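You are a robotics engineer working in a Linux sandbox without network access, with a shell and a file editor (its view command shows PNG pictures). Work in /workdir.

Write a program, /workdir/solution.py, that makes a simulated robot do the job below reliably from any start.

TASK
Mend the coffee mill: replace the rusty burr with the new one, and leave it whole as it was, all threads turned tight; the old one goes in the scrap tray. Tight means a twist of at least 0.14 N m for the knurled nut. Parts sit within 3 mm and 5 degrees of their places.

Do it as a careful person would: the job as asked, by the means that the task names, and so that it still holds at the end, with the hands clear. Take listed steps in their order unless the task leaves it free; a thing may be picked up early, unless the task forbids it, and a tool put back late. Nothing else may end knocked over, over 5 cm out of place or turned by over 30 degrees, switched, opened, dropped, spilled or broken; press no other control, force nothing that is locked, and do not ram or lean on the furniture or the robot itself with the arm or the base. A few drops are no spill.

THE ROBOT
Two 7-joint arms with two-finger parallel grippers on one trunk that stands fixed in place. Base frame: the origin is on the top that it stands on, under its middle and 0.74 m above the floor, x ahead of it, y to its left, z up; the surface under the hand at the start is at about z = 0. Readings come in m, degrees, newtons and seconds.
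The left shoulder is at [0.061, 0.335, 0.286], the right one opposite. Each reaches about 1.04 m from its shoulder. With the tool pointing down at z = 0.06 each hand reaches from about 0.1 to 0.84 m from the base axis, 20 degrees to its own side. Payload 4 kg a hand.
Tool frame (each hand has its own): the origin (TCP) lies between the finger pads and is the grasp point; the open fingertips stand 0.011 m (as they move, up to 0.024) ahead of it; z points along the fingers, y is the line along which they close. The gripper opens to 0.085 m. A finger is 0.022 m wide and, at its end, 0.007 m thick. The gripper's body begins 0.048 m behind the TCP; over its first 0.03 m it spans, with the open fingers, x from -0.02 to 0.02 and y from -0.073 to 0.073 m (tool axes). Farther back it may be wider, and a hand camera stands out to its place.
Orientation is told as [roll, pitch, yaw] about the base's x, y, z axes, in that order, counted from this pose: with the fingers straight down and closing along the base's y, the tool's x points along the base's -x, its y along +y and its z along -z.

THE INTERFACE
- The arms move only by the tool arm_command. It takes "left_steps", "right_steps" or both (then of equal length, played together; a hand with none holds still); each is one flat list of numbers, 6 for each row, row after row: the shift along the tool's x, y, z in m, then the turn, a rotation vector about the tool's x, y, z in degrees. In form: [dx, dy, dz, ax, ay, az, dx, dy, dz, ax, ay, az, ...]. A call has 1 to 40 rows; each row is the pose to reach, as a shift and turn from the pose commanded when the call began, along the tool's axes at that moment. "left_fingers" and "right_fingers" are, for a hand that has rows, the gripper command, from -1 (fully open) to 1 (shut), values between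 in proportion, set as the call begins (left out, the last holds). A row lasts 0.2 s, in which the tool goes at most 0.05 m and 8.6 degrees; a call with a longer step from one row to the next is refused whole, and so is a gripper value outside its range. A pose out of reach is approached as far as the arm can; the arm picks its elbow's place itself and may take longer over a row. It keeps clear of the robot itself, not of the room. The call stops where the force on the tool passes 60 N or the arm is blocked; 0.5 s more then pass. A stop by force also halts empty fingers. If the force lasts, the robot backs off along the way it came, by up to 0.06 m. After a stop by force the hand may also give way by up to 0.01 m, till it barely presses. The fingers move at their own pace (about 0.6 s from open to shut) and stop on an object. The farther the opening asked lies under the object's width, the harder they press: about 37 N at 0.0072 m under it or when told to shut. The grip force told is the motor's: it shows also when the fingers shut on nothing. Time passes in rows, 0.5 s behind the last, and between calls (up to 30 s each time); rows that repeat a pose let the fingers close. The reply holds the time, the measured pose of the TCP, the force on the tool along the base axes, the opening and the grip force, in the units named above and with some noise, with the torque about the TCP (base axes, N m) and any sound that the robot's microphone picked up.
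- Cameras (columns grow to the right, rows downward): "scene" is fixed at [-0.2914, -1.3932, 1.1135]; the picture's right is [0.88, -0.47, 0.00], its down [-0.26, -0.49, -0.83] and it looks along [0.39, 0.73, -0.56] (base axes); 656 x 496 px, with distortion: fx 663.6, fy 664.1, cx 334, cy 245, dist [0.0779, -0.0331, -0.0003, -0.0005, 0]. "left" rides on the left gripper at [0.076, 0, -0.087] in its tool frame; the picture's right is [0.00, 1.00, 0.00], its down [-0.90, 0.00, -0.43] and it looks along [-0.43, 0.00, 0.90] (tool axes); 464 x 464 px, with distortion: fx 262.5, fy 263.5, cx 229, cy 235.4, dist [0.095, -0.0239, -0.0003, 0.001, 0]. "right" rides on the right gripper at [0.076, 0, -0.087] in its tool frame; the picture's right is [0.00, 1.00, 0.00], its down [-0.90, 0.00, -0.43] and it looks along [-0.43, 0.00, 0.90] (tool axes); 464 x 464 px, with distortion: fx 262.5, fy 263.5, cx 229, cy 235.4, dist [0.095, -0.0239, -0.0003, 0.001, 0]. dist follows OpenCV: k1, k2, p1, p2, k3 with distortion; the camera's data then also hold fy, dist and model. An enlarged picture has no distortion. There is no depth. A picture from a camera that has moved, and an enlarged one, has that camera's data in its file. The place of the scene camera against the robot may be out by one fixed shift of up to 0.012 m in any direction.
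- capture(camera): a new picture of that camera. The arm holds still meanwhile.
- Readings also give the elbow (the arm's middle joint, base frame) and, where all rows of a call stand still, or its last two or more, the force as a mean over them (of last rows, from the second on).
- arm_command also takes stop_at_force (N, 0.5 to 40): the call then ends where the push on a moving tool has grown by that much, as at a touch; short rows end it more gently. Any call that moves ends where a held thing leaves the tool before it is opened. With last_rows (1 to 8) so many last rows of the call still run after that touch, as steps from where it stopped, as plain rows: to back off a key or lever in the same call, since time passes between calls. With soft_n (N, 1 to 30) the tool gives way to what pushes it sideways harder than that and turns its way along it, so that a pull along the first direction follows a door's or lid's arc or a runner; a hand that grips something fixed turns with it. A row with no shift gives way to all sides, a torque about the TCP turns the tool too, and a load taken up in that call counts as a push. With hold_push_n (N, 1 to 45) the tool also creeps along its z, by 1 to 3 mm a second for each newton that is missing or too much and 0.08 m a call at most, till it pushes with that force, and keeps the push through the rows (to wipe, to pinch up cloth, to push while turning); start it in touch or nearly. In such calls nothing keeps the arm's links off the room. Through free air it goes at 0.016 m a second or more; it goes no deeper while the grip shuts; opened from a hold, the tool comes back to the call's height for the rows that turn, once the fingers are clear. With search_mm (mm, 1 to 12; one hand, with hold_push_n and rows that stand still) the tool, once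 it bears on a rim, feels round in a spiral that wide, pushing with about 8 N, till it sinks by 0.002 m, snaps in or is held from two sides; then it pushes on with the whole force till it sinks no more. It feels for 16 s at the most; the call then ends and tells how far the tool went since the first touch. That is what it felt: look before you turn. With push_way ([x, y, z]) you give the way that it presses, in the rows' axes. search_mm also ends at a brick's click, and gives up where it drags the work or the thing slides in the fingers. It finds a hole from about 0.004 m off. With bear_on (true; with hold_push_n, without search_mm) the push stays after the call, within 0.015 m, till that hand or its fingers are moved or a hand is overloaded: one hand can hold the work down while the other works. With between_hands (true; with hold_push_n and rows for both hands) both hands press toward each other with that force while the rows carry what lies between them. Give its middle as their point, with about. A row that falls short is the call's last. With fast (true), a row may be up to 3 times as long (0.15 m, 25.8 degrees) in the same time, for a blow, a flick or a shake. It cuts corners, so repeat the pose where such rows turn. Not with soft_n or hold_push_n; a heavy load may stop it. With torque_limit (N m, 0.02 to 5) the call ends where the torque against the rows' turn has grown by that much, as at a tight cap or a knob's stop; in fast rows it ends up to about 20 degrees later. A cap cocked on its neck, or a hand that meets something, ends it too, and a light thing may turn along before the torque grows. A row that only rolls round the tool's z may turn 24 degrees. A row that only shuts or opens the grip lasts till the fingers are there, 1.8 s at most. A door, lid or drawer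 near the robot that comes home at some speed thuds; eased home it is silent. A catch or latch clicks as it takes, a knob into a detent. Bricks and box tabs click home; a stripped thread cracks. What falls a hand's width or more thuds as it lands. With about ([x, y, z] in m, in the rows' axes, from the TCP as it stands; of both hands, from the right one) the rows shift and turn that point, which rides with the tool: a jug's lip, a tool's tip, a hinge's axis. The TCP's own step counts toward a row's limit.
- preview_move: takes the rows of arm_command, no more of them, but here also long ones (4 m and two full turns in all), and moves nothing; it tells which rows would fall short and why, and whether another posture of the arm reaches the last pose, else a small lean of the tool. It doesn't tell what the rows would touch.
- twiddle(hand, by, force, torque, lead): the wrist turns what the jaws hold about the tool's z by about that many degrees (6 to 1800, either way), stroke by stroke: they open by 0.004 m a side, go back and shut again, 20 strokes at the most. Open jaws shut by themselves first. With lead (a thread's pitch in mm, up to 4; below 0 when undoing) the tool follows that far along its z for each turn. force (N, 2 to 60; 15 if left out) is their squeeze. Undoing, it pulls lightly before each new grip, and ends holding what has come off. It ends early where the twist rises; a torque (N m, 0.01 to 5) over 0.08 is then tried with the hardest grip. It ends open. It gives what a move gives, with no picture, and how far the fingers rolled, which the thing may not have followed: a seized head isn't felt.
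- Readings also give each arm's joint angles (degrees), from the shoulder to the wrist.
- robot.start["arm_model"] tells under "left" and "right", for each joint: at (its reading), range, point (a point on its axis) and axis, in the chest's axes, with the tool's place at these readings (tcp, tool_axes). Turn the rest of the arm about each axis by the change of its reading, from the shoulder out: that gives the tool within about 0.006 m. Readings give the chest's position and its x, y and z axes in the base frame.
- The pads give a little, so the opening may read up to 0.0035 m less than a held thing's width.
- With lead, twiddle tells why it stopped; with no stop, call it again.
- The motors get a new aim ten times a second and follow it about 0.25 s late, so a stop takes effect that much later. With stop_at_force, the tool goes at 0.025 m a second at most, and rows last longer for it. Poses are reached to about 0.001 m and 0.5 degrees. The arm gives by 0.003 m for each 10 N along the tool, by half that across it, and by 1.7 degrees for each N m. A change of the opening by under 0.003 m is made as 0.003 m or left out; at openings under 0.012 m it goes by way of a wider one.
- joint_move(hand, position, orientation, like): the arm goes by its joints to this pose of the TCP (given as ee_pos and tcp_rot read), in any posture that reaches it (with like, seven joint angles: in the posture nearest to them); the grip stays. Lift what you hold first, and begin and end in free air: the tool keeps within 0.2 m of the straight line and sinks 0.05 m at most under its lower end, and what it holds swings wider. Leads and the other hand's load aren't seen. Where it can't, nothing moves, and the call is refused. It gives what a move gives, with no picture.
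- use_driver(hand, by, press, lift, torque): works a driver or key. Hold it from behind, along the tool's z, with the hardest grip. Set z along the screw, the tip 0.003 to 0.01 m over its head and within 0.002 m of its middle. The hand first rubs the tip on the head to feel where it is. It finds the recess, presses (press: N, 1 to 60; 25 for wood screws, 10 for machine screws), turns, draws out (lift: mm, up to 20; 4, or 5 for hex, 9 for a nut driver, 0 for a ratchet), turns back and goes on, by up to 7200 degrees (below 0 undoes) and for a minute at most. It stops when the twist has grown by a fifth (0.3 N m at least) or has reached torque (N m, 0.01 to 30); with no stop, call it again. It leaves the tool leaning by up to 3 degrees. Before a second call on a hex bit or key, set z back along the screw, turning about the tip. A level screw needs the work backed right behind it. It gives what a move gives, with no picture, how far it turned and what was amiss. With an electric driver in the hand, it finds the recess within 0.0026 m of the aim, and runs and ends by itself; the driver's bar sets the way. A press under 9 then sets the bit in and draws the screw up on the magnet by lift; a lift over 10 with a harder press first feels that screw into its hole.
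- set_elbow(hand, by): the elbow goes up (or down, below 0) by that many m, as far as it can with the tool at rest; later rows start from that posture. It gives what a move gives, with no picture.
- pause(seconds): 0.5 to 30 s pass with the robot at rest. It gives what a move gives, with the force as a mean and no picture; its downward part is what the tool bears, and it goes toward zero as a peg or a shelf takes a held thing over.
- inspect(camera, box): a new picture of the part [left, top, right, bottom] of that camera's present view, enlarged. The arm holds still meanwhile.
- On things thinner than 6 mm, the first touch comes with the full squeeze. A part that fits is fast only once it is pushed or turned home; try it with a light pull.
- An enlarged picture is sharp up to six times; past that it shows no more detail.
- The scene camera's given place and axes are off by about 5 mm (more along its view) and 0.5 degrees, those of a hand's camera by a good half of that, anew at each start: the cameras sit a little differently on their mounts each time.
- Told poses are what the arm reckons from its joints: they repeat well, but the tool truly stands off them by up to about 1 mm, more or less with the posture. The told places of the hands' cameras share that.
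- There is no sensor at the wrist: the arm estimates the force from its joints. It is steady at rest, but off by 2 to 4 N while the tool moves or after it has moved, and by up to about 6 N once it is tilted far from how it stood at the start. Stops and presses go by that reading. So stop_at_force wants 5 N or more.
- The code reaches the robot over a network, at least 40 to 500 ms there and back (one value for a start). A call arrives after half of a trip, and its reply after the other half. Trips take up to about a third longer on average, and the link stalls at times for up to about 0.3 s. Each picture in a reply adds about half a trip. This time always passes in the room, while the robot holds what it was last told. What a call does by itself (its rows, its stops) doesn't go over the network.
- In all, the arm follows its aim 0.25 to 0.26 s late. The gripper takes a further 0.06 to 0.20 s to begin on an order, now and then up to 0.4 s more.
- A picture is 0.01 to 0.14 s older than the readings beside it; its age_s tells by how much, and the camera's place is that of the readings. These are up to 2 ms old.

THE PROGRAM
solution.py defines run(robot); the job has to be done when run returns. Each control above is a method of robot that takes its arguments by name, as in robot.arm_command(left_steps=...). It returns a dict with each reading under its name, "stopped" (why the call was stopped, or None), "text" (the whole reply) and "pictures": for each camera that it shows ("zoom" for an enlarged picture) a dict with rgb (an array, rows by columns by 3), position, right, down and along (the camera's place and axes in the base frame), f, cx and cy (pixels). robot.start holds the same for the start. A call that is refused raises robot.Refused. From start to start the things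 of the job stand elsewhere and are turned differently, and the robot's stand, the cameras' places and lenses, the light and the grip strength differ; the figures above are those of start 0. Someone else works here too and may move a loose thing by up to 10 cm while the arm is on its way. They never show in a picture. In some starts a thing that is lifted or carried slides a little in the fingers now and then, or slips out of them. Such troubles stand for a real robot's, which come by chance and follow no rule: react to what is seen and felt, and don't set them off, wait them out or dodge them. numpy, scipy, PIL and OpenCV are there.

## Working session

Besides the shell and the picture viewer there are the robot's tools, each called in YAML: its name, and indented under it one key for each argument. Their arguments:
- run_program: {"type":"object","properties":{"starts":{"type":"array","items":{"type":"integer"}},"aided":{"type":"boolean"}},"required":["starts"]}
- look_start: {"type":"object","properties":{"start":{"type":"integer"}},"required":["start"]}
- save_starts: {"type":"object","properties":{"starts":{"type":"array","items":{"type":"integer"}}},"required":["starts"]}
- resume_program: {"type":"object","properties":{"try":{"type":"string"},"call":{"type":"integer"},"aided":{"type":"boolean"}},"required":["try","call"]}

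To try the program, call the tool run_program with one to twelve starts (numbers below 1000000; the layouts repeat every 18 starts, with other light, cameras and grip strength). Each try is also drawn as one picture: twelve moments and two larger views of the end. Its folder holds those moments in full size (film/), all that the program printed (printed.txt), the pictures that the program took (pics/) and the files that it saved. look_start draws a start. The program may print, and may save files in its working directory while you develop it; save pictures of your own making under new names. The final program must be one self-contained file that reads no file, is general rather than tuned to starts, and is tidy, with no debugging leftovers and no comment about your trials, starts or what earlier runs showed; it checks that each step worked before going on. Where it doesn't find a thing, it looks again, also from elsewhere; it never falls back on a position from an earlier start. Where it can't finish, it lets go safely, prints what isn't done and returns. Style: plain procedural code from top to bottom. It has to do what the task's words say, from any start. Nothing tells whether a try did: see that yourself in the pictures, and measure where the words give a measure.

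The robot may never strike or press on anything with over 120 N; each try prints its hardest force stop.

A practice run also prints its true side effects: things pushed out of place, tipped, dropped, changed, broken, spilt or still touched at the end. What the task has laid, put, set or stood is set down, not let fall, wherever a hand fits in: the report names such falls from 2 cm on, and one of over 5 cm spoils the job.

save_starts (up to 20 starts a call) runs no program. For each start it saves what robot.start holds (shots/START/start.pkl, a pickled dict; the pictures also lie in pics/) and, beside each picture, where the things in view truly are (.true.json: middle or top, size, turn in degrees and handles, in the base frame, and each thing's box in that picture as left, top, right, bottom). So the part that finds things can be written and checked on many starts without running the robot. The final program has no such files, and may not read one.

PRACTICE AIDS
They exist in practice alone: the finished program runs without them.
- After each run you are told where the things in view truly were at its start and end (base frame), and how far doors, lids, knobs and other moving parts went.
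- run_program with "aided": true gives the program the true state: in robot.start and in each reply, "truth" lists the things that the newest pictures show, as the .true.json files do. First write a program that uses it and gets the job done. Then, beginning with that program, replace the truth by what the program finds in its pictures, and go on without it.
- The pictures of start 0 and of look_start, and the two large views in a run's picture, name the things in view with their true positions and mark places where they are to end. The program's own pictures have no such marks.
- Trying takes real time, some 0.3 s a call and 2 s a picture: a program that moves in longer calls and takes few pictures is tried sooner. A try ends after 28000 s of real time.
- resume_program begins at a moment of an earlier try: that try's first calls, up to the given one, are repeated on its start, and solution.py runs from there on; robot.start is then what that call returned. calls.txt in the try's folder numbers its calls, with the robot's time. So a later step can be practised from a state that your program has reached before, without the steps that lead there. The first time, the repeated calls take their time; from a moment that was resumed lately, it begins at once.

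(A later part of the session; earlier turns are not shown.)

View /workdir/runs/021_start0/film.png

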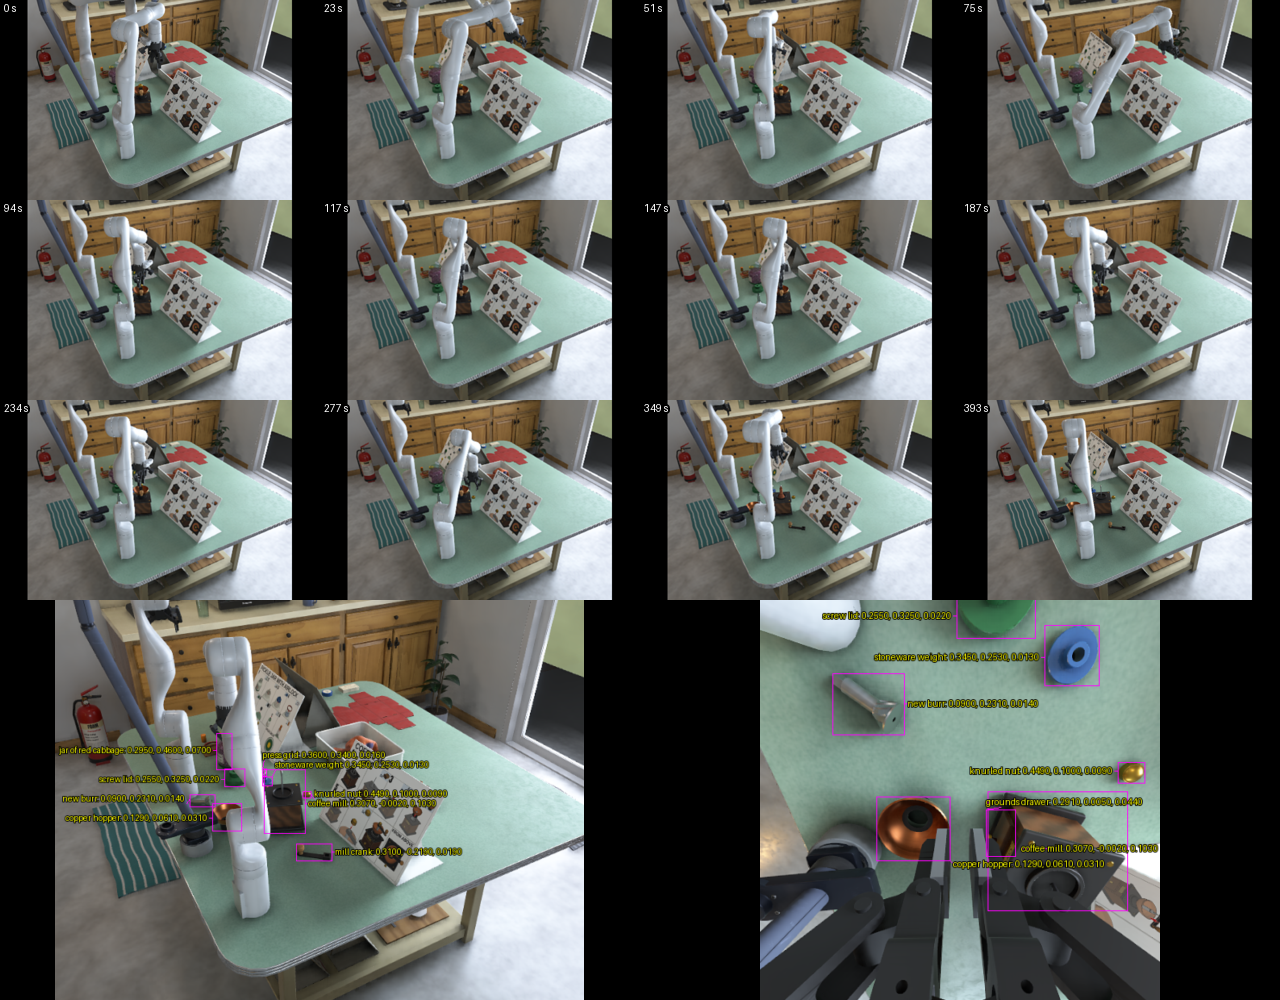

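```bash
cd /workdir && ls && cat build.sh && wc -l src/* && cat src/a_head.py src/b_motion.py src/c_vision.py
```

```text
body.py
build.sh
cal.py
data.py
dv.py
geo.py
lib_dev.py
mont.py
my
pics
runs
shots
solution.py
src
start0
t1.py
t2.py
t3.py
t4.py
t5.py
#!/bin/bash
cd /workdir
if [ "$1" = final ]; then cat src/[a-y]_*.py > solution.py; else cat src/[a-z]_*.py > solution.py; fi
python -c "import ast;ast.parse(open('solution.py').read())" && wc -l solution.py
   27 src/a_head.py
  176 src/b_motion.py
  183 src/c_vision.py
   61 src/d_things.py
  145 src/e_room.py
  202 src/f_look.py
  295 src/g_steps.py
   80 src/z_dev.py
 1169 total
"""Mend the coffee mill: nut, crank and hopper off, burrs swapped, all put back and the nut turned tight."""
from types import SimpleNamespace

import cv2
import numpy as np
from scipy import ndimage
from scipy.spatial.transform import Rotation

# ---------------------------------------------------------------- the robot (m, degrees)

HANDS = ("left", "right")
SHOULDER = {"left": np.array([0.061, 0.335, 0.286]), "right": np.array([0.061, -0.335, 0.286])}
UPPER_ARM, FOREARM, WRIST_TO_TCP = 0.421, 0.314, 0.309
FULL_OPENING = 0.085
FINGERS_DOWN = np.diag([-1.0, 1.0, -1.0])
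UP = np.array([0.0, 0.0, 1.0])
TRAVEL_Z, LOOK_Z = 0.38, 0.34
EASY = 0.03


class Unfinished(Exception):
    """A step could not be done."""



class Slipped(Unfinished):
    """A part has left the fingers."""

# ---------------------------------------------------------------- poses

def turned(rotvec):
    return Rotation.from_rotvec(rotvec, degrees=True).as_matrix()


def rotvec_of(matrix):
    return Rotation.from_matrix(matrix).as_rotvec(degrees=True)


def heading(angle):
    return np.array([np.cos(np.radians(angle)), np.sin(np.radians(angle)), 0.0])


def wrapped(angle, period=360.0):
    return (angle + period / 2) % period - period / 2


def at(place, z):
    return np.array([place[0], place[1], z])


def upright(place, yaw):
    return np.array(place, float), turned(yaw * UP)


def yaw_of(thing):
    return np.degrees(np.arctan2(thing[1][1, 0], thing[1][0, 0]))


def tilt_of(thing):
    return np.degrees(np.arccos(np.clip(thing[1][2, 2], -1, 1)))


def joined(frame, inner):
    """A pose told in a frame, as seen from outside of that frame. Poses are pairs of place and axes."""
    return frame[0] + frame[1] @ inner[0], frame[1] @ inner[1]


def inverse(frame):
    return -frame[1].T @ frame[0], frame[1].T


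def spun(thing, angle):
    return joined(thing, upright(np.zeros(3), angle))


def raised(thing, height):
    return thing[0] + height * UP, thing[1]


def apart(place, other):
    return np.hypot(place[0] - other[0], place[1] - other[1])


def azimuth(hand, place):
    return np.degrees(np.arctan2(place[1] - SHOULDER[hand][1], place[0] - SHOULDER[hand][0]))


def tool_axes(yaw, lean=(0.0, 0.0, 0.0)):
    """Fingers down, turned by yaw about the vertical and then leant by a level rotation vector."""
    return turned(lean) @ turned(yaw * UP) @ FINGERS_DOWN


def yaw_and_lean(axes):
    pivot = np.cross(-UP, axes[:, 2])
    size = np.linalg.norm(pivot)
    lean = pivot / max(size, 1e-9) * np.degrees(np.arctan2(size, -axes[2, 2]))
    upright = turned(-lean) @ axes
    return np.degrees(np.arctan2(-upright[1, 0], -upright[0, 0])), lean


def wrist_turn(hand, place, axes):
    """The tool's yaw against the arm's plane: 180 has the camera outside, 0 and 360 are past the wrist's end."""
    return (yaw_and_lean(axes)[0] - azimuth(hand, place - WRIST_TO_TCP * axes[:, 2])) % 360


def arm_points(hand, place, axes):
    """Elbow and wrist of the arm with its elbow up."""
    shoulder, wrist = SHOULDER[hand], place - WRIST_TO_TCP * axes[:, 2]
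    span = np.linalg.norm(wrist - shoulder)
    along = (wrist - shoulder) / span
    across = UP - along * along[2]
    foot = min((UPPER_ARM ** 2 - FOREARM ** 2 + span ** 2) / (2 * span), UPPER_ARM)
    return shoulder + foot * along + np.sqrt(UPPER_ARM ** 2 - foot ** 2) * across / np.linalg.norm(across), wrist


def overreach(hand, place, axes):
    """How far (m) a pose lies outside of what the arm reaches with ease; below 0 inside."""
    elbow, wrist = arm_points(hand, place, axes)
    span = np.linalg.norm(wrist - SHOULDER[hand])
    forearm = (wrist - elbow) / np.linalg.norm(wrist - elbow)
    bend = np.degrees(np.arccos(np.clip(forearm @ axes[:, 2], -1, 1)))
    return max(span - 0.710, 0.265 - span, 0.17 - np.linalg.norm((wrist - SHOULDER[hand])[:2]), (bend - 108) * 0.004)


def eased(hand, place, axes):
    """The same axes, leant from or to the shoulder just as far as the place asks for."""
    pivot = heading(azimuth(hand, place) - 90)
    leant = [turned(angle * pivot) @ axes for angle in sorted(range(-30, 51, 2), key=abs)]
    return min(leant, key=lambda option: max(overreach(hand, place, option), 0.0))


# ---------------------------------------------------------------- moves

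def pose(job, hand):
    turn = Rotation.from_euler("xyz", job.reply[hand + "_tcp_rot"], degrees=True).as_matrix()
    return np.array(job.reply[hand + "_ee_pos"]), turn @ FINGERS_DOWN


def opening(job, hand):
    return job.reply[hand + "_opening"]


def play(job, hand, path, gap=None, **options):
    """Take the hand through a list of poses. Returns why the robot stopped early, or None."""
    if gap is not None:
        options[hand + "_fingers"] = float(np.clip(1 - 2 * gap / FULL_OPENING, -1, 1))
    for first in range(0, len(path), 40):
        place, axes = pose(job, hand)
        rows = [np.r_[axes.T @ (aim - place), rotvec_of(axes.T @ aim_axes)] for aim, aim_axes in path[first:first + 40]]
        job.reply = job.robot.arm_command(**{hand + "_steps": np.ravel(rows).tolist()}, **options)
        if job.reply["stopped"]:
            break
    return job.reply["stopped"]


def path_between(hand, start, goal, step=0.045, turn=8.0):
    """Poses on a straight line, turning the way that the wrist allows."""
    ends = []
    for place, axes in (start, goal):
        yaw, lean = yaw_and_lean(axes)
        middle = azimuth(hand, place - WRIST_TO_TCP * axes[:, 2]) + 180
        ends.append(np.r_[place, middle + wrapped(yaw - middle), lean])
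    change = ends[1] - ends[0]
    count = int(max(1, np.ceil(np.linalg.norm(change[:3]) / step), np.ceil(np.linalg.norm(change[3:]) / turn)))
    mixes = [ends[0] + share * change for share in np.arange(1, count + 1) / count]
    return [(mix[:3], tool_axes(mix[3], mix[4:])) for mix in mixes]


def move(job, hand, place, axes=None, step=0.045, turn=8.0, wait=0, rest=0, **options):
    """A straight move, with rows at rest before (for the fingers) and after it."""
    start = pose(job, hand)
    path = path_between(hand, start, (place, start[1] if axes is None else axes), step, turn)
    return play(job, hand, [start] * wait + path + path[-1:] * rest, **options)


def swing(job, hand, place, axes):
    """Through free air by the joints, ending with the elbow up and the arm in one upright plane."""
    elbow, wrist = arm_points(hand, place, axes)
    bearing = azimuth(hand, wrist)
    slopes = [np.degrees(np.arctan2(link @ heading(bearing), link[2]))
              for link in (elbow - SHOULDER[hand], wrist - elbow, axes[:, 2])]
    mirror = 1 if hand == "right" else -1
    joints = [mirror * bearing, slopes[0], 0, slopes[1] - slopes[0], 0, (slopes[2] - slopes[1]) % 360,
              mirror * (wrist_turn(hand, place, axes) - 180)]
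    angles = Rotation.from_matrix(axes @ FINGERS_DOWN).as_euler("xyz", degrees=True)
    job.reply = job.robot.joint_move(hand=hand, position=place.tolist(), orientation=angles.tolist(),
                                     like=[float(joint) for joint in joints])
    return job.reply["stopped"]


def travel(job, hand, place, axes, height=TRAVEL_Z):
    """Up, across above everything, and down to the pose."""
    start, start_axes = pose(job, hand)
    stopped = None
    if start[2] < height - 0.01:
        stopped = move(job, hand, at(start, height), eased(hand, at(start, height), start_axes))
    above = at(place, max(place[2], height))
    stopped = stopped or swing(job, hand, above, eased(hand, above, axes))
    if place[2] < height:
        stopped = stopped or move(job, hand, place, axes)
    if stopped or np.linalg.norm(pose(job, hand)[0] - place) > 0.02:
        raise Unfinished(f"the {hand} hand did not get to {np.round(place, 3)}: {stopped}")


# ---------------------------------------------------------------- pictures

def view_of(picture, mount):
    """A picture with its camera's data; mount is the camera's own shift and turn from its told pose."""
    axes = np.array([picture["right"], picture["down"], picture["along"]], float).T
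    return SimpleNamespace(
        rgb=np.asarray(picture["rgb"], np.float32), position=np.array(picture["position"], float),
        axes=Rotation.from_matrix(axes).as_matrix(), focal=np.array([picture["f"], picture.get("fy", picture["f"])]),
        middle=np.array([picture["cx"], picture["cy"]]) - 0.5, bend=np.array(picture.get("dist", [0.0] * 5), float),
        mount=mount)


def seen_from(frame, view):
    """The same view, told in another frame."""
    position, axes = joined(inverse(frame), (view.position, view.axes))
    return SimpleNamespace(**{**vars(view), "position": position, "axes": axes})


def camera_pose(view):
    """The camera's place and axes, put right by what is known of its mount."""
    return view.position + view.axes @ view.mount[:3], view.axes @ turned(view.mount[3:])


def pixels(view, points):
    place, axes = camera_pose(view)
    local = (points - place) @ axes
    x, y = np.moveaxis(np.clip(local[..., :2] / np.maximum(local[..., 2:], 1e-3), -1.3, 1.3), -1, 0)
    k1, k2, p1, p2 = view.bend[:4]
    square = x * x + y * y
    stretch = 1 + k1 * square + k2 * square ** 2
    bent = np.stack([x * stretch + 2 * p1 * x * y + p2 * (square + 2 * x * x),
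                     y * stretch + 2 * p2 * x * y + p1 * (square + 2 * y * y)], -1)
    return bent * view.focal + view.middle


def sampled(image, spots):
    """The image at a 2-d array of pixel positions, zero outside of it."""
    return cv2.remap(image, np.ascontiguousarray(spots, np.float32), None, cv2.INTER_LINEAR)


def blurred(image, sigma):
    return cv2.GaussianBlur(image, (0, 0), sigma)


def level_grid(middle, reach, cell, z):
    """Points of a level square, indexed by x and then y."""
    steps = np.arange(-round(reach / cell), round(reach / cell) + 1) * cell
    x, y = np.meshgrid(middle[0] + steps, middle[1] + steps, indexing="ij")
    return np.stack([x, y, np.full_like(x, z)], -1)


def tints(view):
    """How green and how red each pixel is, whatever the brightness."""
    red, green, blue = np.moveaxis(np.log(blurred(view.rgb, 0.8) + 12), -1, 0)
    return green - (red + blue) / 2, red - green


def bare_table(view):
    """Mask of the pixels that show the table's smooth green top."""
    greenness = tints(view)[0]
    smooth = np.log(blurred(view.rgb, 0.9) + 25)
    slope = np.hypot(*np.gradient(smooth, axis=(0, 1))).max(-1)
    likely = (greenness > 0.05) & (slope < 0.02)
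    if likely.mean() < 0.02:
        return np.zeros(likely.shape, np.float32)
    usual = np.median(greenness[likely])
    mask = (greenness > 0.62 * usual) & (greenness < 1.75 * usual) & (slope < 0.022 + 2 * np.median(slope[likely]))
    patches, count = ndimage.label(cv2.morphologyEx(mask.astype(np.uint8), cv2.MORPH_OPEN, np.ones((7, 7))))
    return ((np.bincount(patches.ravel()) > 500)[patches] & (patches > 0)).astype(np.float32)


# ---------------------------------------------------------------- finding a shape by its edges
# A shape is an array of edge points: x, y, z, the edge's direction, and the side from which it shows.

ALWAYS, NEAR_SIDE, FAR_SIDE = 0, 1, -1


def ring(radius, z, count, shows=ALWAYS, x=0.0, y=0.0):
    angles = np.arange(count) * 2 * np.pi / count
    cos, sin, zero = np.cos(angles), np.sin(angles), np.zeros(count)
    return np.c_[x + radius * cos, y + radius * sin, z + zero, -sin, cos, zero, shows + zero]


def line(start, end, count, shows=ALWAYS):
    way = np.subtract(end, start)
    shares = 0.06 + 0.88 * (np.arange(count)[:, None] + 0.5) / count
    return np.c_[start + shares * way, np.tile(way / np.linalg.norm(way), (count, 1)), np.full(count, shows)]


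def oblong(half_x, half_y, z, count, shows=ALWAYS):
    corners = [(half_x, half_y, z), (-half_x, half_y, z), (-half_x, -half_y, z), (half_x, -half_y, z)]
    return np.vstack([line(corners[index - 1], corners[index], count, shows) for index in range(4)])


def placed(shape, thing):
    return np.c_[thing[0] + shape[:, :3] @ thing[1].T, shape[:, 3:6] @ thing[1].T, shape[:, 6]]


def matches(view, shape, symmetry, middle, reach, cell, count):
    """The upright poses around a place at which a shape's edges match the picture best."""
    radius = np.linalg.norm(shape[:, :2], axis=1).max()
    yaws = np.arange(0, max(symmetry, 0.1), min(np.degrees(1.5 * cell / radius), 10))
    margin = int(radius / cell) + 2
    size = 2 * round(reach / cell) + 1
    depth = np.linalg.norm(view.position - middle)
    image = blurred(view.rgb, max(0.3, 0.4 * cell * view.focal[0] / depth))
    inside = cv2.erode(np.ones(image.shape[:2], np.float32), np.ones((9, 9)), borderValue=0)
    maps = np.zeros((len(yaws), size, size), np.float32)
    for z in np.unique(shape[:, 2]):
        spots = pixels(view, level_grid(middle, (size // 2 + margin) * cell, cell, middle[2] + z))
        slope_x, slope_y = np.gradient(sampled(image, spots), axis=(0, 1))
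        flow = ((slope_x + 1j * slope_y) ** 2).sum(-1) * (sampled(inside, spots) > 0.99)
        flow /= np.abs(flow) + 60
        real, imaginary = blurred(flow.real.copy(), 0.7), blurred(flow.imag.copy(), 0.7)
        level = shape[shape[:, 2] == z]
        for index, yaw in enumerate(yaws):
            turn = np.exp(1j * np.radians(yaw))
            offsets, ways = (level[:, 0] + 1j * level[:, 1]) * turn / cell, ((level[:, 3] + 1j * level[:, 4]) * turn) ** 2
            for offset, way in zip(offsets, ways.astype(np.complex64)):
                x, y = margin + round(offset.real), margin + round(offset.imag)
                maps[index] -= way.real * real[x:x + size, y:y + size] + way.imag * imaginary[x:x + size, y:y + size]
    best = maps.max(0)
    peaks = np.argwhere(best == ndimage.maximum_filter(best, 9))
    peaks = peaks[np.argsort(-best[tuple(peaks.T)])[:count]]
    return [upright(middle + np.r_[peak - len(best) // 2, 0] * cell, yaws[maps[:, peak[0], peak[1]].argmax()])
            for peak in peaks]


def edge_offsets(view, shape, thing, window):
    """For each point of a placed shape: where it is, the way across its edge, how far off the picture's edge
    lies that way, and how distinct that edge is (0 to 1)."""
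    edges = placed(shape, thing)
    facing = np.sum(np.cross(edges[:, 3:6], thing[1][:, 2]) * (view.position - edges[:, :3]), axis=1)
    points, ways = np.hsplit(edges[edges[:, 6] * facing >= 0, :6], 2)
    sights = points - camera_pose(view)[0]
    across = np.cross(sights, ways)
    across /= np.linalg.norm(across, axis=1, keepdims=True)
    pixel = np.median(sights @ view.axes[:, 2]) / view.focal[0]
    step = max(window / 12, pixel / 2)
    steps = np.arange(-int(window / step) - 2, int(window / step) + 3) * step
    probes = points[:, None] + steps[:, None] * across[:, None]
    image = blurred(view.rgb, max(0.7, 0.8 * step / pixel))
    spots = [pixels(view, probes + slide * pixel * ways[:, None]) for slide in (-2, 0, 2)]
    slopes = np.linalg.norm(np.gradient(np.mean([sampled(image, spot) for spot in spots], 0), axis=1), axis=-1)
    slopes *= max(1, pixel / step)
    is_peak = (slopes[:, 1:-1] >= slopes[:, :-2]) & (slopes[:, 1:-1] > slopes[:, 2:])
    rating = np.sqrt(slopes[:, 1:-1]) * is_peak * np.exp(-0.7 * (steps[1:-1] / window) ** 2)
    peak = rating.argmax(1) + 1
    before, top, after = (slopes[np.arange(len(peak)), peak + shift] for shift in (-1, 0, 1))
    offsets = steps[peak] + step * np.clip((after - before) / (2 * np.maximum(2 * top - before - after, 1e-6)), -1, 1)
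    seen = ((spots[1] > 3) & (spots[1] < np.array(view.rgb.shape[1::-1]) - 4)).all((1, 2)) & is_peak.any(1)
    return points, across, offsets, np.clip((top - 2) / 6, 0, 1) * seen


def fitted(views, shape, thing, slack, windows, mount_slack=None):
    """Move a shape onto the pictures' edges. slack tells how far it may be off (3 shifts in m, 3 turns in
    degrees); with mount_slack the camera's mount is fitted as well. Returns the pose and the share of edges found."""
    free_mount = mount_slack is not None
    stiffness = 0.001 / np.r_[slack, mount_slack if free_mount else np.ones(6)]
    change, start, mount = np.zeros(12), thing, views[0].mount
    for window in np.repeat(windows, 2):
        rows, offsets, weights = [], [], []
        for view in views:
            points, across, offset, weight = edge_offsets(view, shape, thing, window)
            place, axes = camera_pose(view)
            camera = -np.c_[across @ axes, np.radians(np.cross(points - place, across)) @ axes] * free_mount
            rows.append(np.c_[across, np.radians(np.cross(points - thing[0], across)), camera])
            offsets.append(offset)
            weights.append(weight)
        rows, offsets, weights = np.vstack(rows), np.concatenate(offsets), np.concatenate(weights)
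        step = np.zeros(12)
        for scale in (1.0, 0.6, 0.4, 0.3):
            trust = weights / (1 + ((offsets - rows @ step) / (scale * window)) ** 2) ** 2
            step = np.linalg.solve(rows.T * trust @ rows + np.diag(stiffness ** 2),
                                   rows.T * trust @ offsets - stiffness ** 2 * change)
        change += step
        thing = start[0] + change[:3], turned(change[3:6]) @ start[1]
        if free_mount:
            for view in views:
                view.mount = mount + change[6:]
    return thing, np.mean(weights * (np.abs(offsets - rows @ step) < 0.4 * windows[-1]))
```

```bash
cd /workdir && cat src/d_things.py src/e_room.py
```

```text
# ---------------------------------------------------------------- the things
# A thing's frame stands in the middle of its foot. symmetry is the turn after which it looks the same (0: round).
# Of a part, seat and entry are the heights of its foot on the mill when home and where it begins to go on;
# grip is the TCP in its frame, leans are the tool's possible leans there, and width is what the fingers read.

LEVEL = [(0, 0, 0)]
SPINDLE_TOP = 0.206
SPINDLE = np.vstack([ring(0.002, SPINDLE_TOP, 24), ring(0.003, SPINDLE_TOP - 0.001, 24, FAR_SIDE)])
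SCREWS = np.vstack([ring(0.0029, 0.1157, 8, ALWAYS, x, y) for x in (-0.0496, 0.0496) for y in (-0.0496, 0.0496)])
BURR = SimpleNamespace(
    edges=np.vstack([ring(0.0035, 0.0803, 24), oblong(0.0059, 0.0059, 0.0803, 8), ring(0.0095, 0.0677, 20),
                     ring(0.0116, 0.0235, 20, NEAR_SIDE), ring(0.022, 0.0006, 40)]),
    symmetry=90, radius=0.022, height=0.082, seat=0.113, entry=SPINDLE_TOP,
    grip=(0, 0, 0.065), leans=[(0, pitch, 0) for pitch in range(-24, 33, 4)], width=0.0188)
KINDS = {
    "mill": SimpleNamespace(edges=np.vstack([oblong(0.0631, 0.0631, 0.112, 14), SCREWS]),
                            symmetry=90, radius=0.097, height=0.12),
    "tray": SimpleNamespace(edges=oblong(0.0617, 0.0541, 0.028, 14), symmetry=180, radius=0.08, height=0.028),
    "nut": SimpleNamespace(
        edges=np.vstack([ring(0.0119, 0.012, 24), ring(0.0141, 0.011, 40, FAR_SIDE), ring(0.0141, 0.0, 40, NEAR_SIDE)]),
        symmetry=0, radius=0.014, height=0.018, seat=0.196, entry=SPINDLE_TOP,
        grip=(0, 0, 0.026), leans=LEVEL, width=0.0278),
    "crank": SimpleNamespace(
        edges=np.vstack([oblong(0.0118, 0.0118, 0.0118, 8), oblong(0.0063, 0.0063, 0.0118, 6),
                         oblong(0.0118, 0.0118, 0.0, 6, NEAR_SIDE), line((0.012, 0.0084, 0.011), (0.07, 0.0084, 0.011), 16),
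                         line((0.012, -0.0084, 0.011), (0.07, -0.0084, 0.011), 16)]),
        symmetry=360, radius=0.1, height=0.04, seat=0.183, entry=0.1935,
        grip=(0, 0, 0.026), leans=LEVEL, width=0.024),
    "hopper": SimpleNamespace(
        edges=np.vstack([ring(0.0509, 0.061, 56), ring(0.0488, 0.0625, 24), ring(0.0237, 0.0275, 28)]),
        symmetry=0, radius=0.052, height=0.063, seat=0.113, entry=0.122,
        grip=(0, -0.0507, 0.0725), leans=[(11.5, 0, 0)], width=0.005),
    "rusty burr": BURR,
    "new burr": BURR,
}
TRAY_FLOOR = 0.004
THREAD_PITCH, THREAD_TURNS = 0.001, 6.2
TIGHT = 0.14


def shape_of(job, name):
    """A thing's edges; the mill's depend on what is on it."""
    if name != "mill":
        return KINDS[name].edges
    round_parts = [placed(KINDS[part].edges, upright(KINDS[part].seat * UP, 0))
                   for part in ("hopper", "nut") if part in job.mounted]
    return np.vstack([KINDS["mill"].edges] + round_parts + [SPINDLE] * ("nut" not in job.mounted))


def seat_of(job, name):
    """The pose that a part has on the whole mill."""
    return joined(job.things["mill"], upright(KINDS[name].seat * UP, job.crank_turn))


def note_pose(job, name, thing):
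    """Keep a thing's new pose; what is on the mill goes along with it."""
    if name == "mill":
        change = joined(thing, inverse(job.things["mill"]))
        job.things.update({part: joined(change, job.things[part]) for part in job.mounted & set(job.things)})
    job.things[name] = thing

# ---------------------------------------------------------------- the room on the table

CHART_MIDDLE, CHART_REACH, CHART_CELL = np.array([0.35, 0.0, 0.0]), 0.8, 0.01
CHART_LEVELS = np.arange(0, 0.33, 0.02)
TRUNK = [(-0.02, 0, 0.045, 0.8), (0.015, 0, 0.05, 0.15)]        # x, y, radius and top
HAND_BALLS = np.array(                                           # x, y, z and radius, in the tool's frame
    [(0, side * y, z, radius) for side in (-1, 1)
     for y, z, radius in ((0.024, 0.012, 0.012), (0.03, -0.016, 0.018), (0.045, -0.055, 0.027))]
    + [(0.068, y, -0.1, 0.032) for y in (-0.025, 0.025)]
    + [(0, 0, z, 0.048) for z in (-0.1, -0.15, -0.2, -0.25)] + [(0, 0, -WRIST_TO_TCP, 0.065)])


def past_the_fingers(view):
    """Mask of the part of a plain picture that the open fingers leave free."""
    mask = np.zeros(view.rgb.shape[:2], np.float32)
    mask[3:275, 3:-3] = mask[275:430, 150:310] = 1
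    return mask


def chart_room(job):
    """Chart where the table is bare, and how far each cell above it is from clutter. A cell counts as free air
    if the table shows through it or through one below it; the job's own things are left out."""
    masks = [bare_table(view) * past_the_fingers(view) for view in job.overviews]
    cells = level_grid(CHART_MIDDLE, CHART_REACH, CHART_CELL, 0)
    free = np.stack([np.max([sampled(mask, pixels(view, cells + z * UP)) for view, mask in zip(job.overviews, masks)], 0)
                     for z in CHART_LEVELS], -1) > 0.5
    job.bare = free[..., 0].copy()
    for name, thing in job.things.items():
        free[np.linalg.norm(cells - at(thing[0], 0), axis=-1) < KINDS[name].radius + 0.015] = True
    free = np.pad(np.cumsum(free, -1) > 0, ((0, 0), (0, 0), (0, 8)), constant_values=True)
    job.gaps = ndimage.distance_transform_edt(free, sampling=(CHART_CELL, CHART_CELL, CHART_LEVELS[1]))


def chart_index(points):
    return (points - CHART_MIDDLE + (CHART_REACH, CHART_REACH, 0)) / (CHART_CELL, CHART_CELL, CHART_LEVELS[1])


def columns(job, ignored):
    """The job's things as upright cylinders: x, y, radius and top."""
    found = []
    for name, thing in job.things.items():
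        kind = KINDS[name]
        if name not in ignored:
            offset = 0.044 * (name == "crank")
            found.append((*(thing[0] + offset * thing[1][:, 0])[:2], kind.radius - offset, thing[0][2] + kind.height))
    return found


def clearance(job, hand, tool, ignored):
    """The least gap between the hand or forearm and anything around."""
    elbow, wrist = arm_points(hand, *tool)
    balls = np.vstack([tool[0] + HAND_BALLS[:, :3] @ tool[1].T, np.linspace(wrist, elbow, 5)[1:]])
    radii = np.r_[HAND_BALLS[:, 3], [0.05] * 4]
    robot = TRUNK + [(*SHOULDER[arm][:2], 0.06, 0.35 if arm == hand else 0.8) for arm in HANDS]
    x, y, radius, top = np.array(robot + columns(job, ignored)).T[:, :, None]
    gaps = np.hypot(np.maximum(np.hypot(balls[:, 0] - x, balls[:, 1] - y) - radius, 0), np.maximum(balls[:, 2] - top, 0))
    if job.gaps is not None:
        gaps = np.vstack([gaps, ndimage.map_coordinates(job.gaps, chart_index(balls).T, order=1, mode="nearest")])
    return (gaps - radii).min()


def ease(job, hand, tool, lift=0.0, ignored=()):
    """Rates a pose, and the way up from it, by the margin (m) that it leaves; EASY at best, below 0 it won't do."""
    twist = abs(wrist_turn(hand, *tool) - 180)
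    margin = min(-overreach(hand, *tool), -overreach(hand, *raised(tool, lift)), 0.001 * (145 - twist), EASY)
    if margin > -0.02:
        margin = min(margin, clearance(job, hand, tool, ignored))
    return margin - 2e-5 * twist


# ---------------------------------------------------------------- choosing hands, grips and places

SPINS = np.arange(0, 360, 10)


def clear_height(name, thing):
    """How far a part has to rise from where it is to be in free air."""
    return SPINDLE_TOP + 0.015 - thing[0][2] if thing[0][2] > 0.05 else 0.05


def ease_with(job, hand, name, thing, grip):
    """Rates holding a part at a pose, on the mill, in the tray or on the table."""
    ignored = {name} | {other for other, where in job.things.items() if apart(where[0], thing[0]) < 0.03}
    return ease(job, hand, joined(thing, grip), clear_height(name, thing), ignored)


def best_grip(job, name, target=None, symmetry=0):
    """The hand, and its pose in the part's frame, that suit both where the part is and where it goes;
    it may end turned from the target by any multiple of symmetry."""
    kind, options = KINDS[name], []
    for hand in HANDS:
        for lean in kind.leans:
            grips = [joined(upright(np.zeros(3), spin), (np.array(kind.grip), tool_axes(0, lean))) for spin in SPINS]
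            there = np.array([ease_with(job, hand, name, target, grip) if target else EASY for grip in grips])
            for spin, grip in zip(SPINS, grips):
                if name != "crank" or spin % 180 == 0:
                    both = (ease_with(job, hand, name, job.things[name], grip),
                            there[(SPINS - spin) % max(symmetry, 1) == 0].max())
                    rating = min(both) + 0.1 * max(both) - 4e-4 * abs(lean[1]) - 0.012 * (hand != job.hand)
                    options.append((rating, min(both), hand, grip))
    _, margin, hand, grip = max(options, key=lambda option: option[0])
    if margin < -0.015:
        raise Unfinished(f"no hand can get at the {name}")
    return hand, grip


def best_turn(job, target, symmetry):
    """Of the target's turns by multiples of symmetry, the easiest for the held part."""
    turns = [spun(target, spin) for spin in SPINS[SPINS % max(symmetry, 1) == 0]]
    return max(turns, key=lambda thing: ease_with(job, job.hand, job.held, thing, job.grip))


def parking_place(job):
    """A pose on the bare table, near the mill and away from all else, at which to set the held part down."""
    kind = KINDS[job.held]
    offset = 0.044 * (job.held == "crank")
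    cells = level_grid(CHART_MIDDLE, CHART_REACH, CHART_CELL, 0)
    room = ndimage.distance_transform_edt(job.bare, sampling=CHART_CELL)
    for x, y, radius, _ in columns(job, {job.held}):
        room = np.minimum(room, np.hypot(cells[..., 0] - x, cells[..., 1] - y) - radius - 0.015)
    spare = (room - kind.radius + offset)[::2, ::2].ravel()
    spots = cells[::2, ::2].reshape(-1, 3)
    reach = np.linalg.norm((spots - SHOULDER[job.hand])[:, :2], axis=1)
    cost = 0.2 * np.linalg.norm(spots - job.things["mill"][0], axis=1) - np.minimum(spare, 0.05)
    options = []
    for index in [index for index in np.argsort(cost) if spare[index] > 0.015 and 0.27 < reach[index] < 0.7][:120]:
        for spin in SPINS[::2]:
            thing = upright(spots[index] - offset * heading(spin), spin)
            options.append((ease_with(job, job.hand, job.held, thing, job.grip), cost[index], thing))
    options = [option for option in options if option[0] > 0]
    if not options:
        raise Unfinished(f"there is no free place for the {job.held}")
    return max(options, key=lambda option: 3 * option[0] - option[1])[2]


def viewpoints(job, hand, place):
    """Poses from which the hand's camera looks down on a place from different sides, the best first."""
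    tools = []
    for turn in (180, 90, 270):
        yaw = azimuth(hand, place) + turn
        spot = at(place, LOOK_Z) + 0.045 * heading(yaw)
        spot -= max(apart(spot, SHOULDER[hand]) - 0.85, 0) * heading(azimuth(hand, spot))
        tools.append((spot, eased(hand, spot, tool_axes(yaw))))
    return [tool for tool in tools if ease(job, hand, tool) > -0.01]
```

```bash
cd /workdir && cat src/f_look.py
```

```text
# ---------------------------------------------------------------- looking

SURVEY = ((30, 0.33, 0.50, 10), (18, 0.60, 0.48, 35), (-25, 0.55, 0.48, 30), (-75, 0.42, 0.48, 20))
ON_THE_LEVEL = (0.02, 0.02, 1e-4, 0.02, 0.02, 10)
FOUND, SURE = 0.3, 0.45


def survey_pose(hand, bearing, reach, z, lean):
    """The bearing is told for the right arm, from its shoulder; the left arm mirrors it."""
    bearing *= 1 if hand == "right" else -1
    return at(SHOULDER[hand] + reach * heading(bearing), z), tool_axes(bearing + 180, lean * heading(bearing - 90))


def snapshot(job, hand):
    return view_of(job.robot.capture(camera=hand)["pictures"][hand], job.eyes[hand].mount)


def close_up(job, hand, shape, thing, margin):
    """An enlarged picture of a shape at a pose, and of a margin (m) around it."""
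    eye, tool = job.eyes[hand], pose(job, hand)
    points = placed(shape, joined(inverse(tool), thing))[:, :3]
    spots, size = pixels(eye, points), len(eye.rgb) - 1
    low, high = np.clip(spots.min(0), 0, size), np.clip(spots.max(0), 0, size)
    half = (high - low).max() / 2 + margin * eye.focal[0] / np.linalg.norm(points.mean(0) - eye.position)
    half = int(np.clip(half, size / 11, size / 2))
    x, y = (int(value) for value in np.clip((low + high) / 2, half, size - half))
    return view_of(job.robot.inspect(camera=hand, box=[x - half, y - half, x + half, y + half])["pictures"]["zoom"], eye.mount)


def closer_look(job, hand, name, guess):
    """The pose of a thing that stands within a centimetre of a guess, and the share of its edges that show."""
    shape, symmetry = shape_of(job, name), KINDS[name].symmetry
    view = close_up(job, hand, shape, guess, 0.012)
    starts = matches(view, shape, symmetry, guess[0], 0.01, 0.0008, 2)
    thing, share = max((fitted([view], shape, start, ON_THE_LEVEL, (0.002, 0.001)) for start in starts),
                       key=lambda fit: fit[1])
    former = yaw_of(job.things.get(name, guess))
    return upright(at(thing[0], guess[0][2]), former + (wrapped(yaw_of(thing) - former, symmetry) if symmetry else 0)), share


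def sight(job, hand, name):
    """Look for a thing from where the hand is: first at its last known place, then all around that."""
    last = job.things[name]
    thing, share = closer_look(job, hand, name, last)
    if share < SURE and name not in job.mounted:
        for guess in matches(snapshot(job, hand), shape_of(job, name), KINDS[name].symmetry, last[0], 0.14, 0.002, 4):
            if share < SURE:
                thing, share = max((thing, share), closer_look(job, hand, name, guess), key=lambda fit: fit[1])
    if share > FOUND:
        note_pose(job, name, thing)
    return share > FOUND


def find(job, name):
    """See a thing with the hand at work, from other sides if need be. Returns whether it stood where it was thought to."""
    hand, before = job.hand, job.things[name]
    steady = name not in job.mounted or find(job, "mill")
    if not sight(job, hand, name):
        steady = False
        for tool in viewpoints(job, hand, job.things[name][0]):
            travel(job, hand, *tool, height=LOOK_Z)
            if sight(job, hand, name):
                break
        else:
            raise Unfinished(f"the {name} is not to be seen")
    after = job.things[name]
    return steady and apart(before[0], after[0]) < 0.012 and abs(wrapped(yaw_of(after) - yaw_of(before))) < 12


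def height_of(job, name, guess):
    """The height of the foot of a thing that stands on the mill's axis."""
    shape = KINDS[name].edges
    view = close_up(job, job.hand, shape, guess, 0.012)
    fits = [fitted([view], shape, raised(guess, shift), (5e-5, 5e-5, 0.02, 0.02, 0.02, 1), (0.002, 0.001))
            for shift in (-0.008, -0.004, 0, 0.004, 0.008)]
    return max(fits, key=lambda fit: fit[1])[0][0][2]


def calibrate(job, hand):
    """Fit the mill's pose together with the camera's mount to views from several sides. Returns whether that worked."""
    shape, views = shape_of(job, "mill"), []
    tools = viewpoints(job, hand, job.things["mill"][0])
    for tool in tools:
        travel(job, hand, *tool, height=LOOK_Z if views else TRAVEL_Z)
        views.append(snapshot(job, hand))
        job.overviews.append(views[-1])
        if len(views) == 1:
            mill = matches(views[0], shape, 90, job.things["mill"][0], 0.14, 0.003, 1)[0]
        views.append(close_up(job, hand, shape, mill, 0.008))
    if not views:
        return False
    mill, share = fitted(views, shape, mill, ON_THE_LEVEL, (0.008, 0.004, 0.002, 0.001), [0.003] * 3 + [0.4] * 3)
    former = yaw_of(job.things["mill"])
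    if share > FOUND:
        note_pose(job, "mill", upright(at(mill[0], 0), former + wrapped(yaw_of(mill) - former, 90)))
    if share > SURE:
        job.eyes[hand].mount = views[0].mount
        job.calibrated.add(hand)
    return share > SURE


def take_turn(job, hand):
    """Make this the hand at work: the other one goes aside, and this one's camera gets calibrated."""
    if job.hand not in (None, hand):
        travel(job, job.hand, *survey_pose(job.hand, *SURVEY[-1]))
    job.hand = hand
    for _ in range(2):
        if hand not in job.calibrated:
            calibrate(job, hand)


def best_hand(job, places):
    """The hand that has these places most at arm's length; the one at work is preferred."""
    return min(HANDS, key=lambda hand: max(abs(apart(place, SHOULDER[hand]) - 0.48) for place in places)
               - 0.2 * (hand == job.hand))


def likely_places(views, name):
    """Where the mill (brass amid copper), the tray (red) or the new burr (thin, standing alone) may be, best first."""
    cell, scores = 0.005, []
    cells = level_grid(CHART_MIDDLE, CHART_REACH, cell, 0)
    distance = np.hypot(*np.mgrid[-23:24, -23:24]) * cell

    def seen(view, mask, z, shift=0.0):
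        return sampled(mask * past_the_fingers(view), pixels(view, cells + z * UP + shift))

    def spread(chart, inner, outer):
        band = ((distance >= inner) & (distance <= outer)).astype(np.float32)
        return cv2.filter2D(chart, -1, band / band.sum())

    for view in views:
        bare, (greenness, redness) = bare_table(view), tints(view)
        red = np.clip(4 * redness - 1, 0, 1)
        if name == "mill":
            brass = np.clip((2 * greenness + redness - 0.35) / 0.3, 0, 1) * ((redness > -0.05) & (redness < 0.42))
            scores.append(spread(seen(view, red, 0.172), 0.02, 0.046) * spread(seen(view, brass, 0.207), 0, 0.012))
        elif name == "tray":
            scores.append(spread(seen(view, red, 0.028), 0, 0.05) * spread(seen(view, bare, 0.02), 0.085, 0.11))
        else:
            away = cells - at(view.position, 0)
            away /= np.linalg.norm(away, axis=-1, keepdims=True) + 1e-9
            around = [(z, sign * gap * np.cross(away, UP)) for z, gap in ((0, 0.04), (0.04, 0.036), (0.08, 0.028))
                      for sign in (-1, 1)] + [(0.085, 0.026 * away), (0, -0.04 * away)]
            scores.append(np.mean([seen(view, 1 - bare, z) for z in (0.01, 0.03, 0.05, 0.07)], 0)
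                          * np.mean([seen(view, bare, z, shift) for z, shift in around], 0) ** 2)
    score = blurred(np.sort(scores, 0)[-3:].mean(0), 1.0)
    peaks = (score == ndimage.maximum_filter(score, 15)) & (score > 0.005)
    places = cells[peaks][np.argsort(-score[peaks])]
    return [place for place in places if min(apart(place, SHOULDER[hand]) for hand in HANDS) < 0.92]


def survey(job, sway):
    """Pictures of the whole table from both hands, which end aside."""
    views = [snapshot(job, hand) for hand in HANDS]
    for bearing, reach, z, lean in SURVEY:
        for hand in HANDS:
            travel(job, hand, *survey_pose(hand, bearing + sway, reach, z, lean))
            views.append(snapshot(job, hand))
    return views


def identify(job, name, place):
    """Go and see whether a thing is at a likely place."""
    job.things[name] = upright(place, 0)
    take_turn(job, best_hand(job, [place]))
    if name == "mill":
        seen = job.hand in job.calibrated
    else:
        tools = viewpoints(job, job.hand, place)
        if tools:
            travel(job, job.hand, *tools[0])
            job.overviews.append(snapshot(job, job.hand))
        seen = bool(tools) and sight(job, job.hand, name)
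    if not seen:
        del job.things[name]
    return seen


def find_things(job):
    """Find the mill, the new burr and the tray, and chart what else stands on the table."""
    for sway in (0, -12):
        views = survey(job, sway)
        job.overviews += views
        guesses = {name: likely_places(views, name)[:count] for name, count in (("mill", 3), ("new burr", 10), ("tray", 5))}
        job.hand = best_hand(job, [CHART_MIDDLE] + [places[0] for places in guesses.values() if places])
        for name, places in guesses.items():
            if name not in job.things and not any(identify(job, name, place) for place in places):
                break
            if name == "mill":
                note_parts(job)
        else:
            return chart_room(job)
    raise Unfinished(f"the {name} was not found")


def note_parts(job):
    """See which way the crank points, and keep the poses of the parts on the mill."""
    mill, arm = job.things["mill"], KINDS["crank"].edges[-32:]
    crank = matches(snapshot(job, job.hand), arm, 360, at(mill[0], KINDS["crank"].seat), 0, 0.0015, 1)[0]
    job.crank_turn = yaw_of(crank) - yaw_of(mill)
    job.things.update({name: seat_of(job, name) for name in job.mounted})
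```

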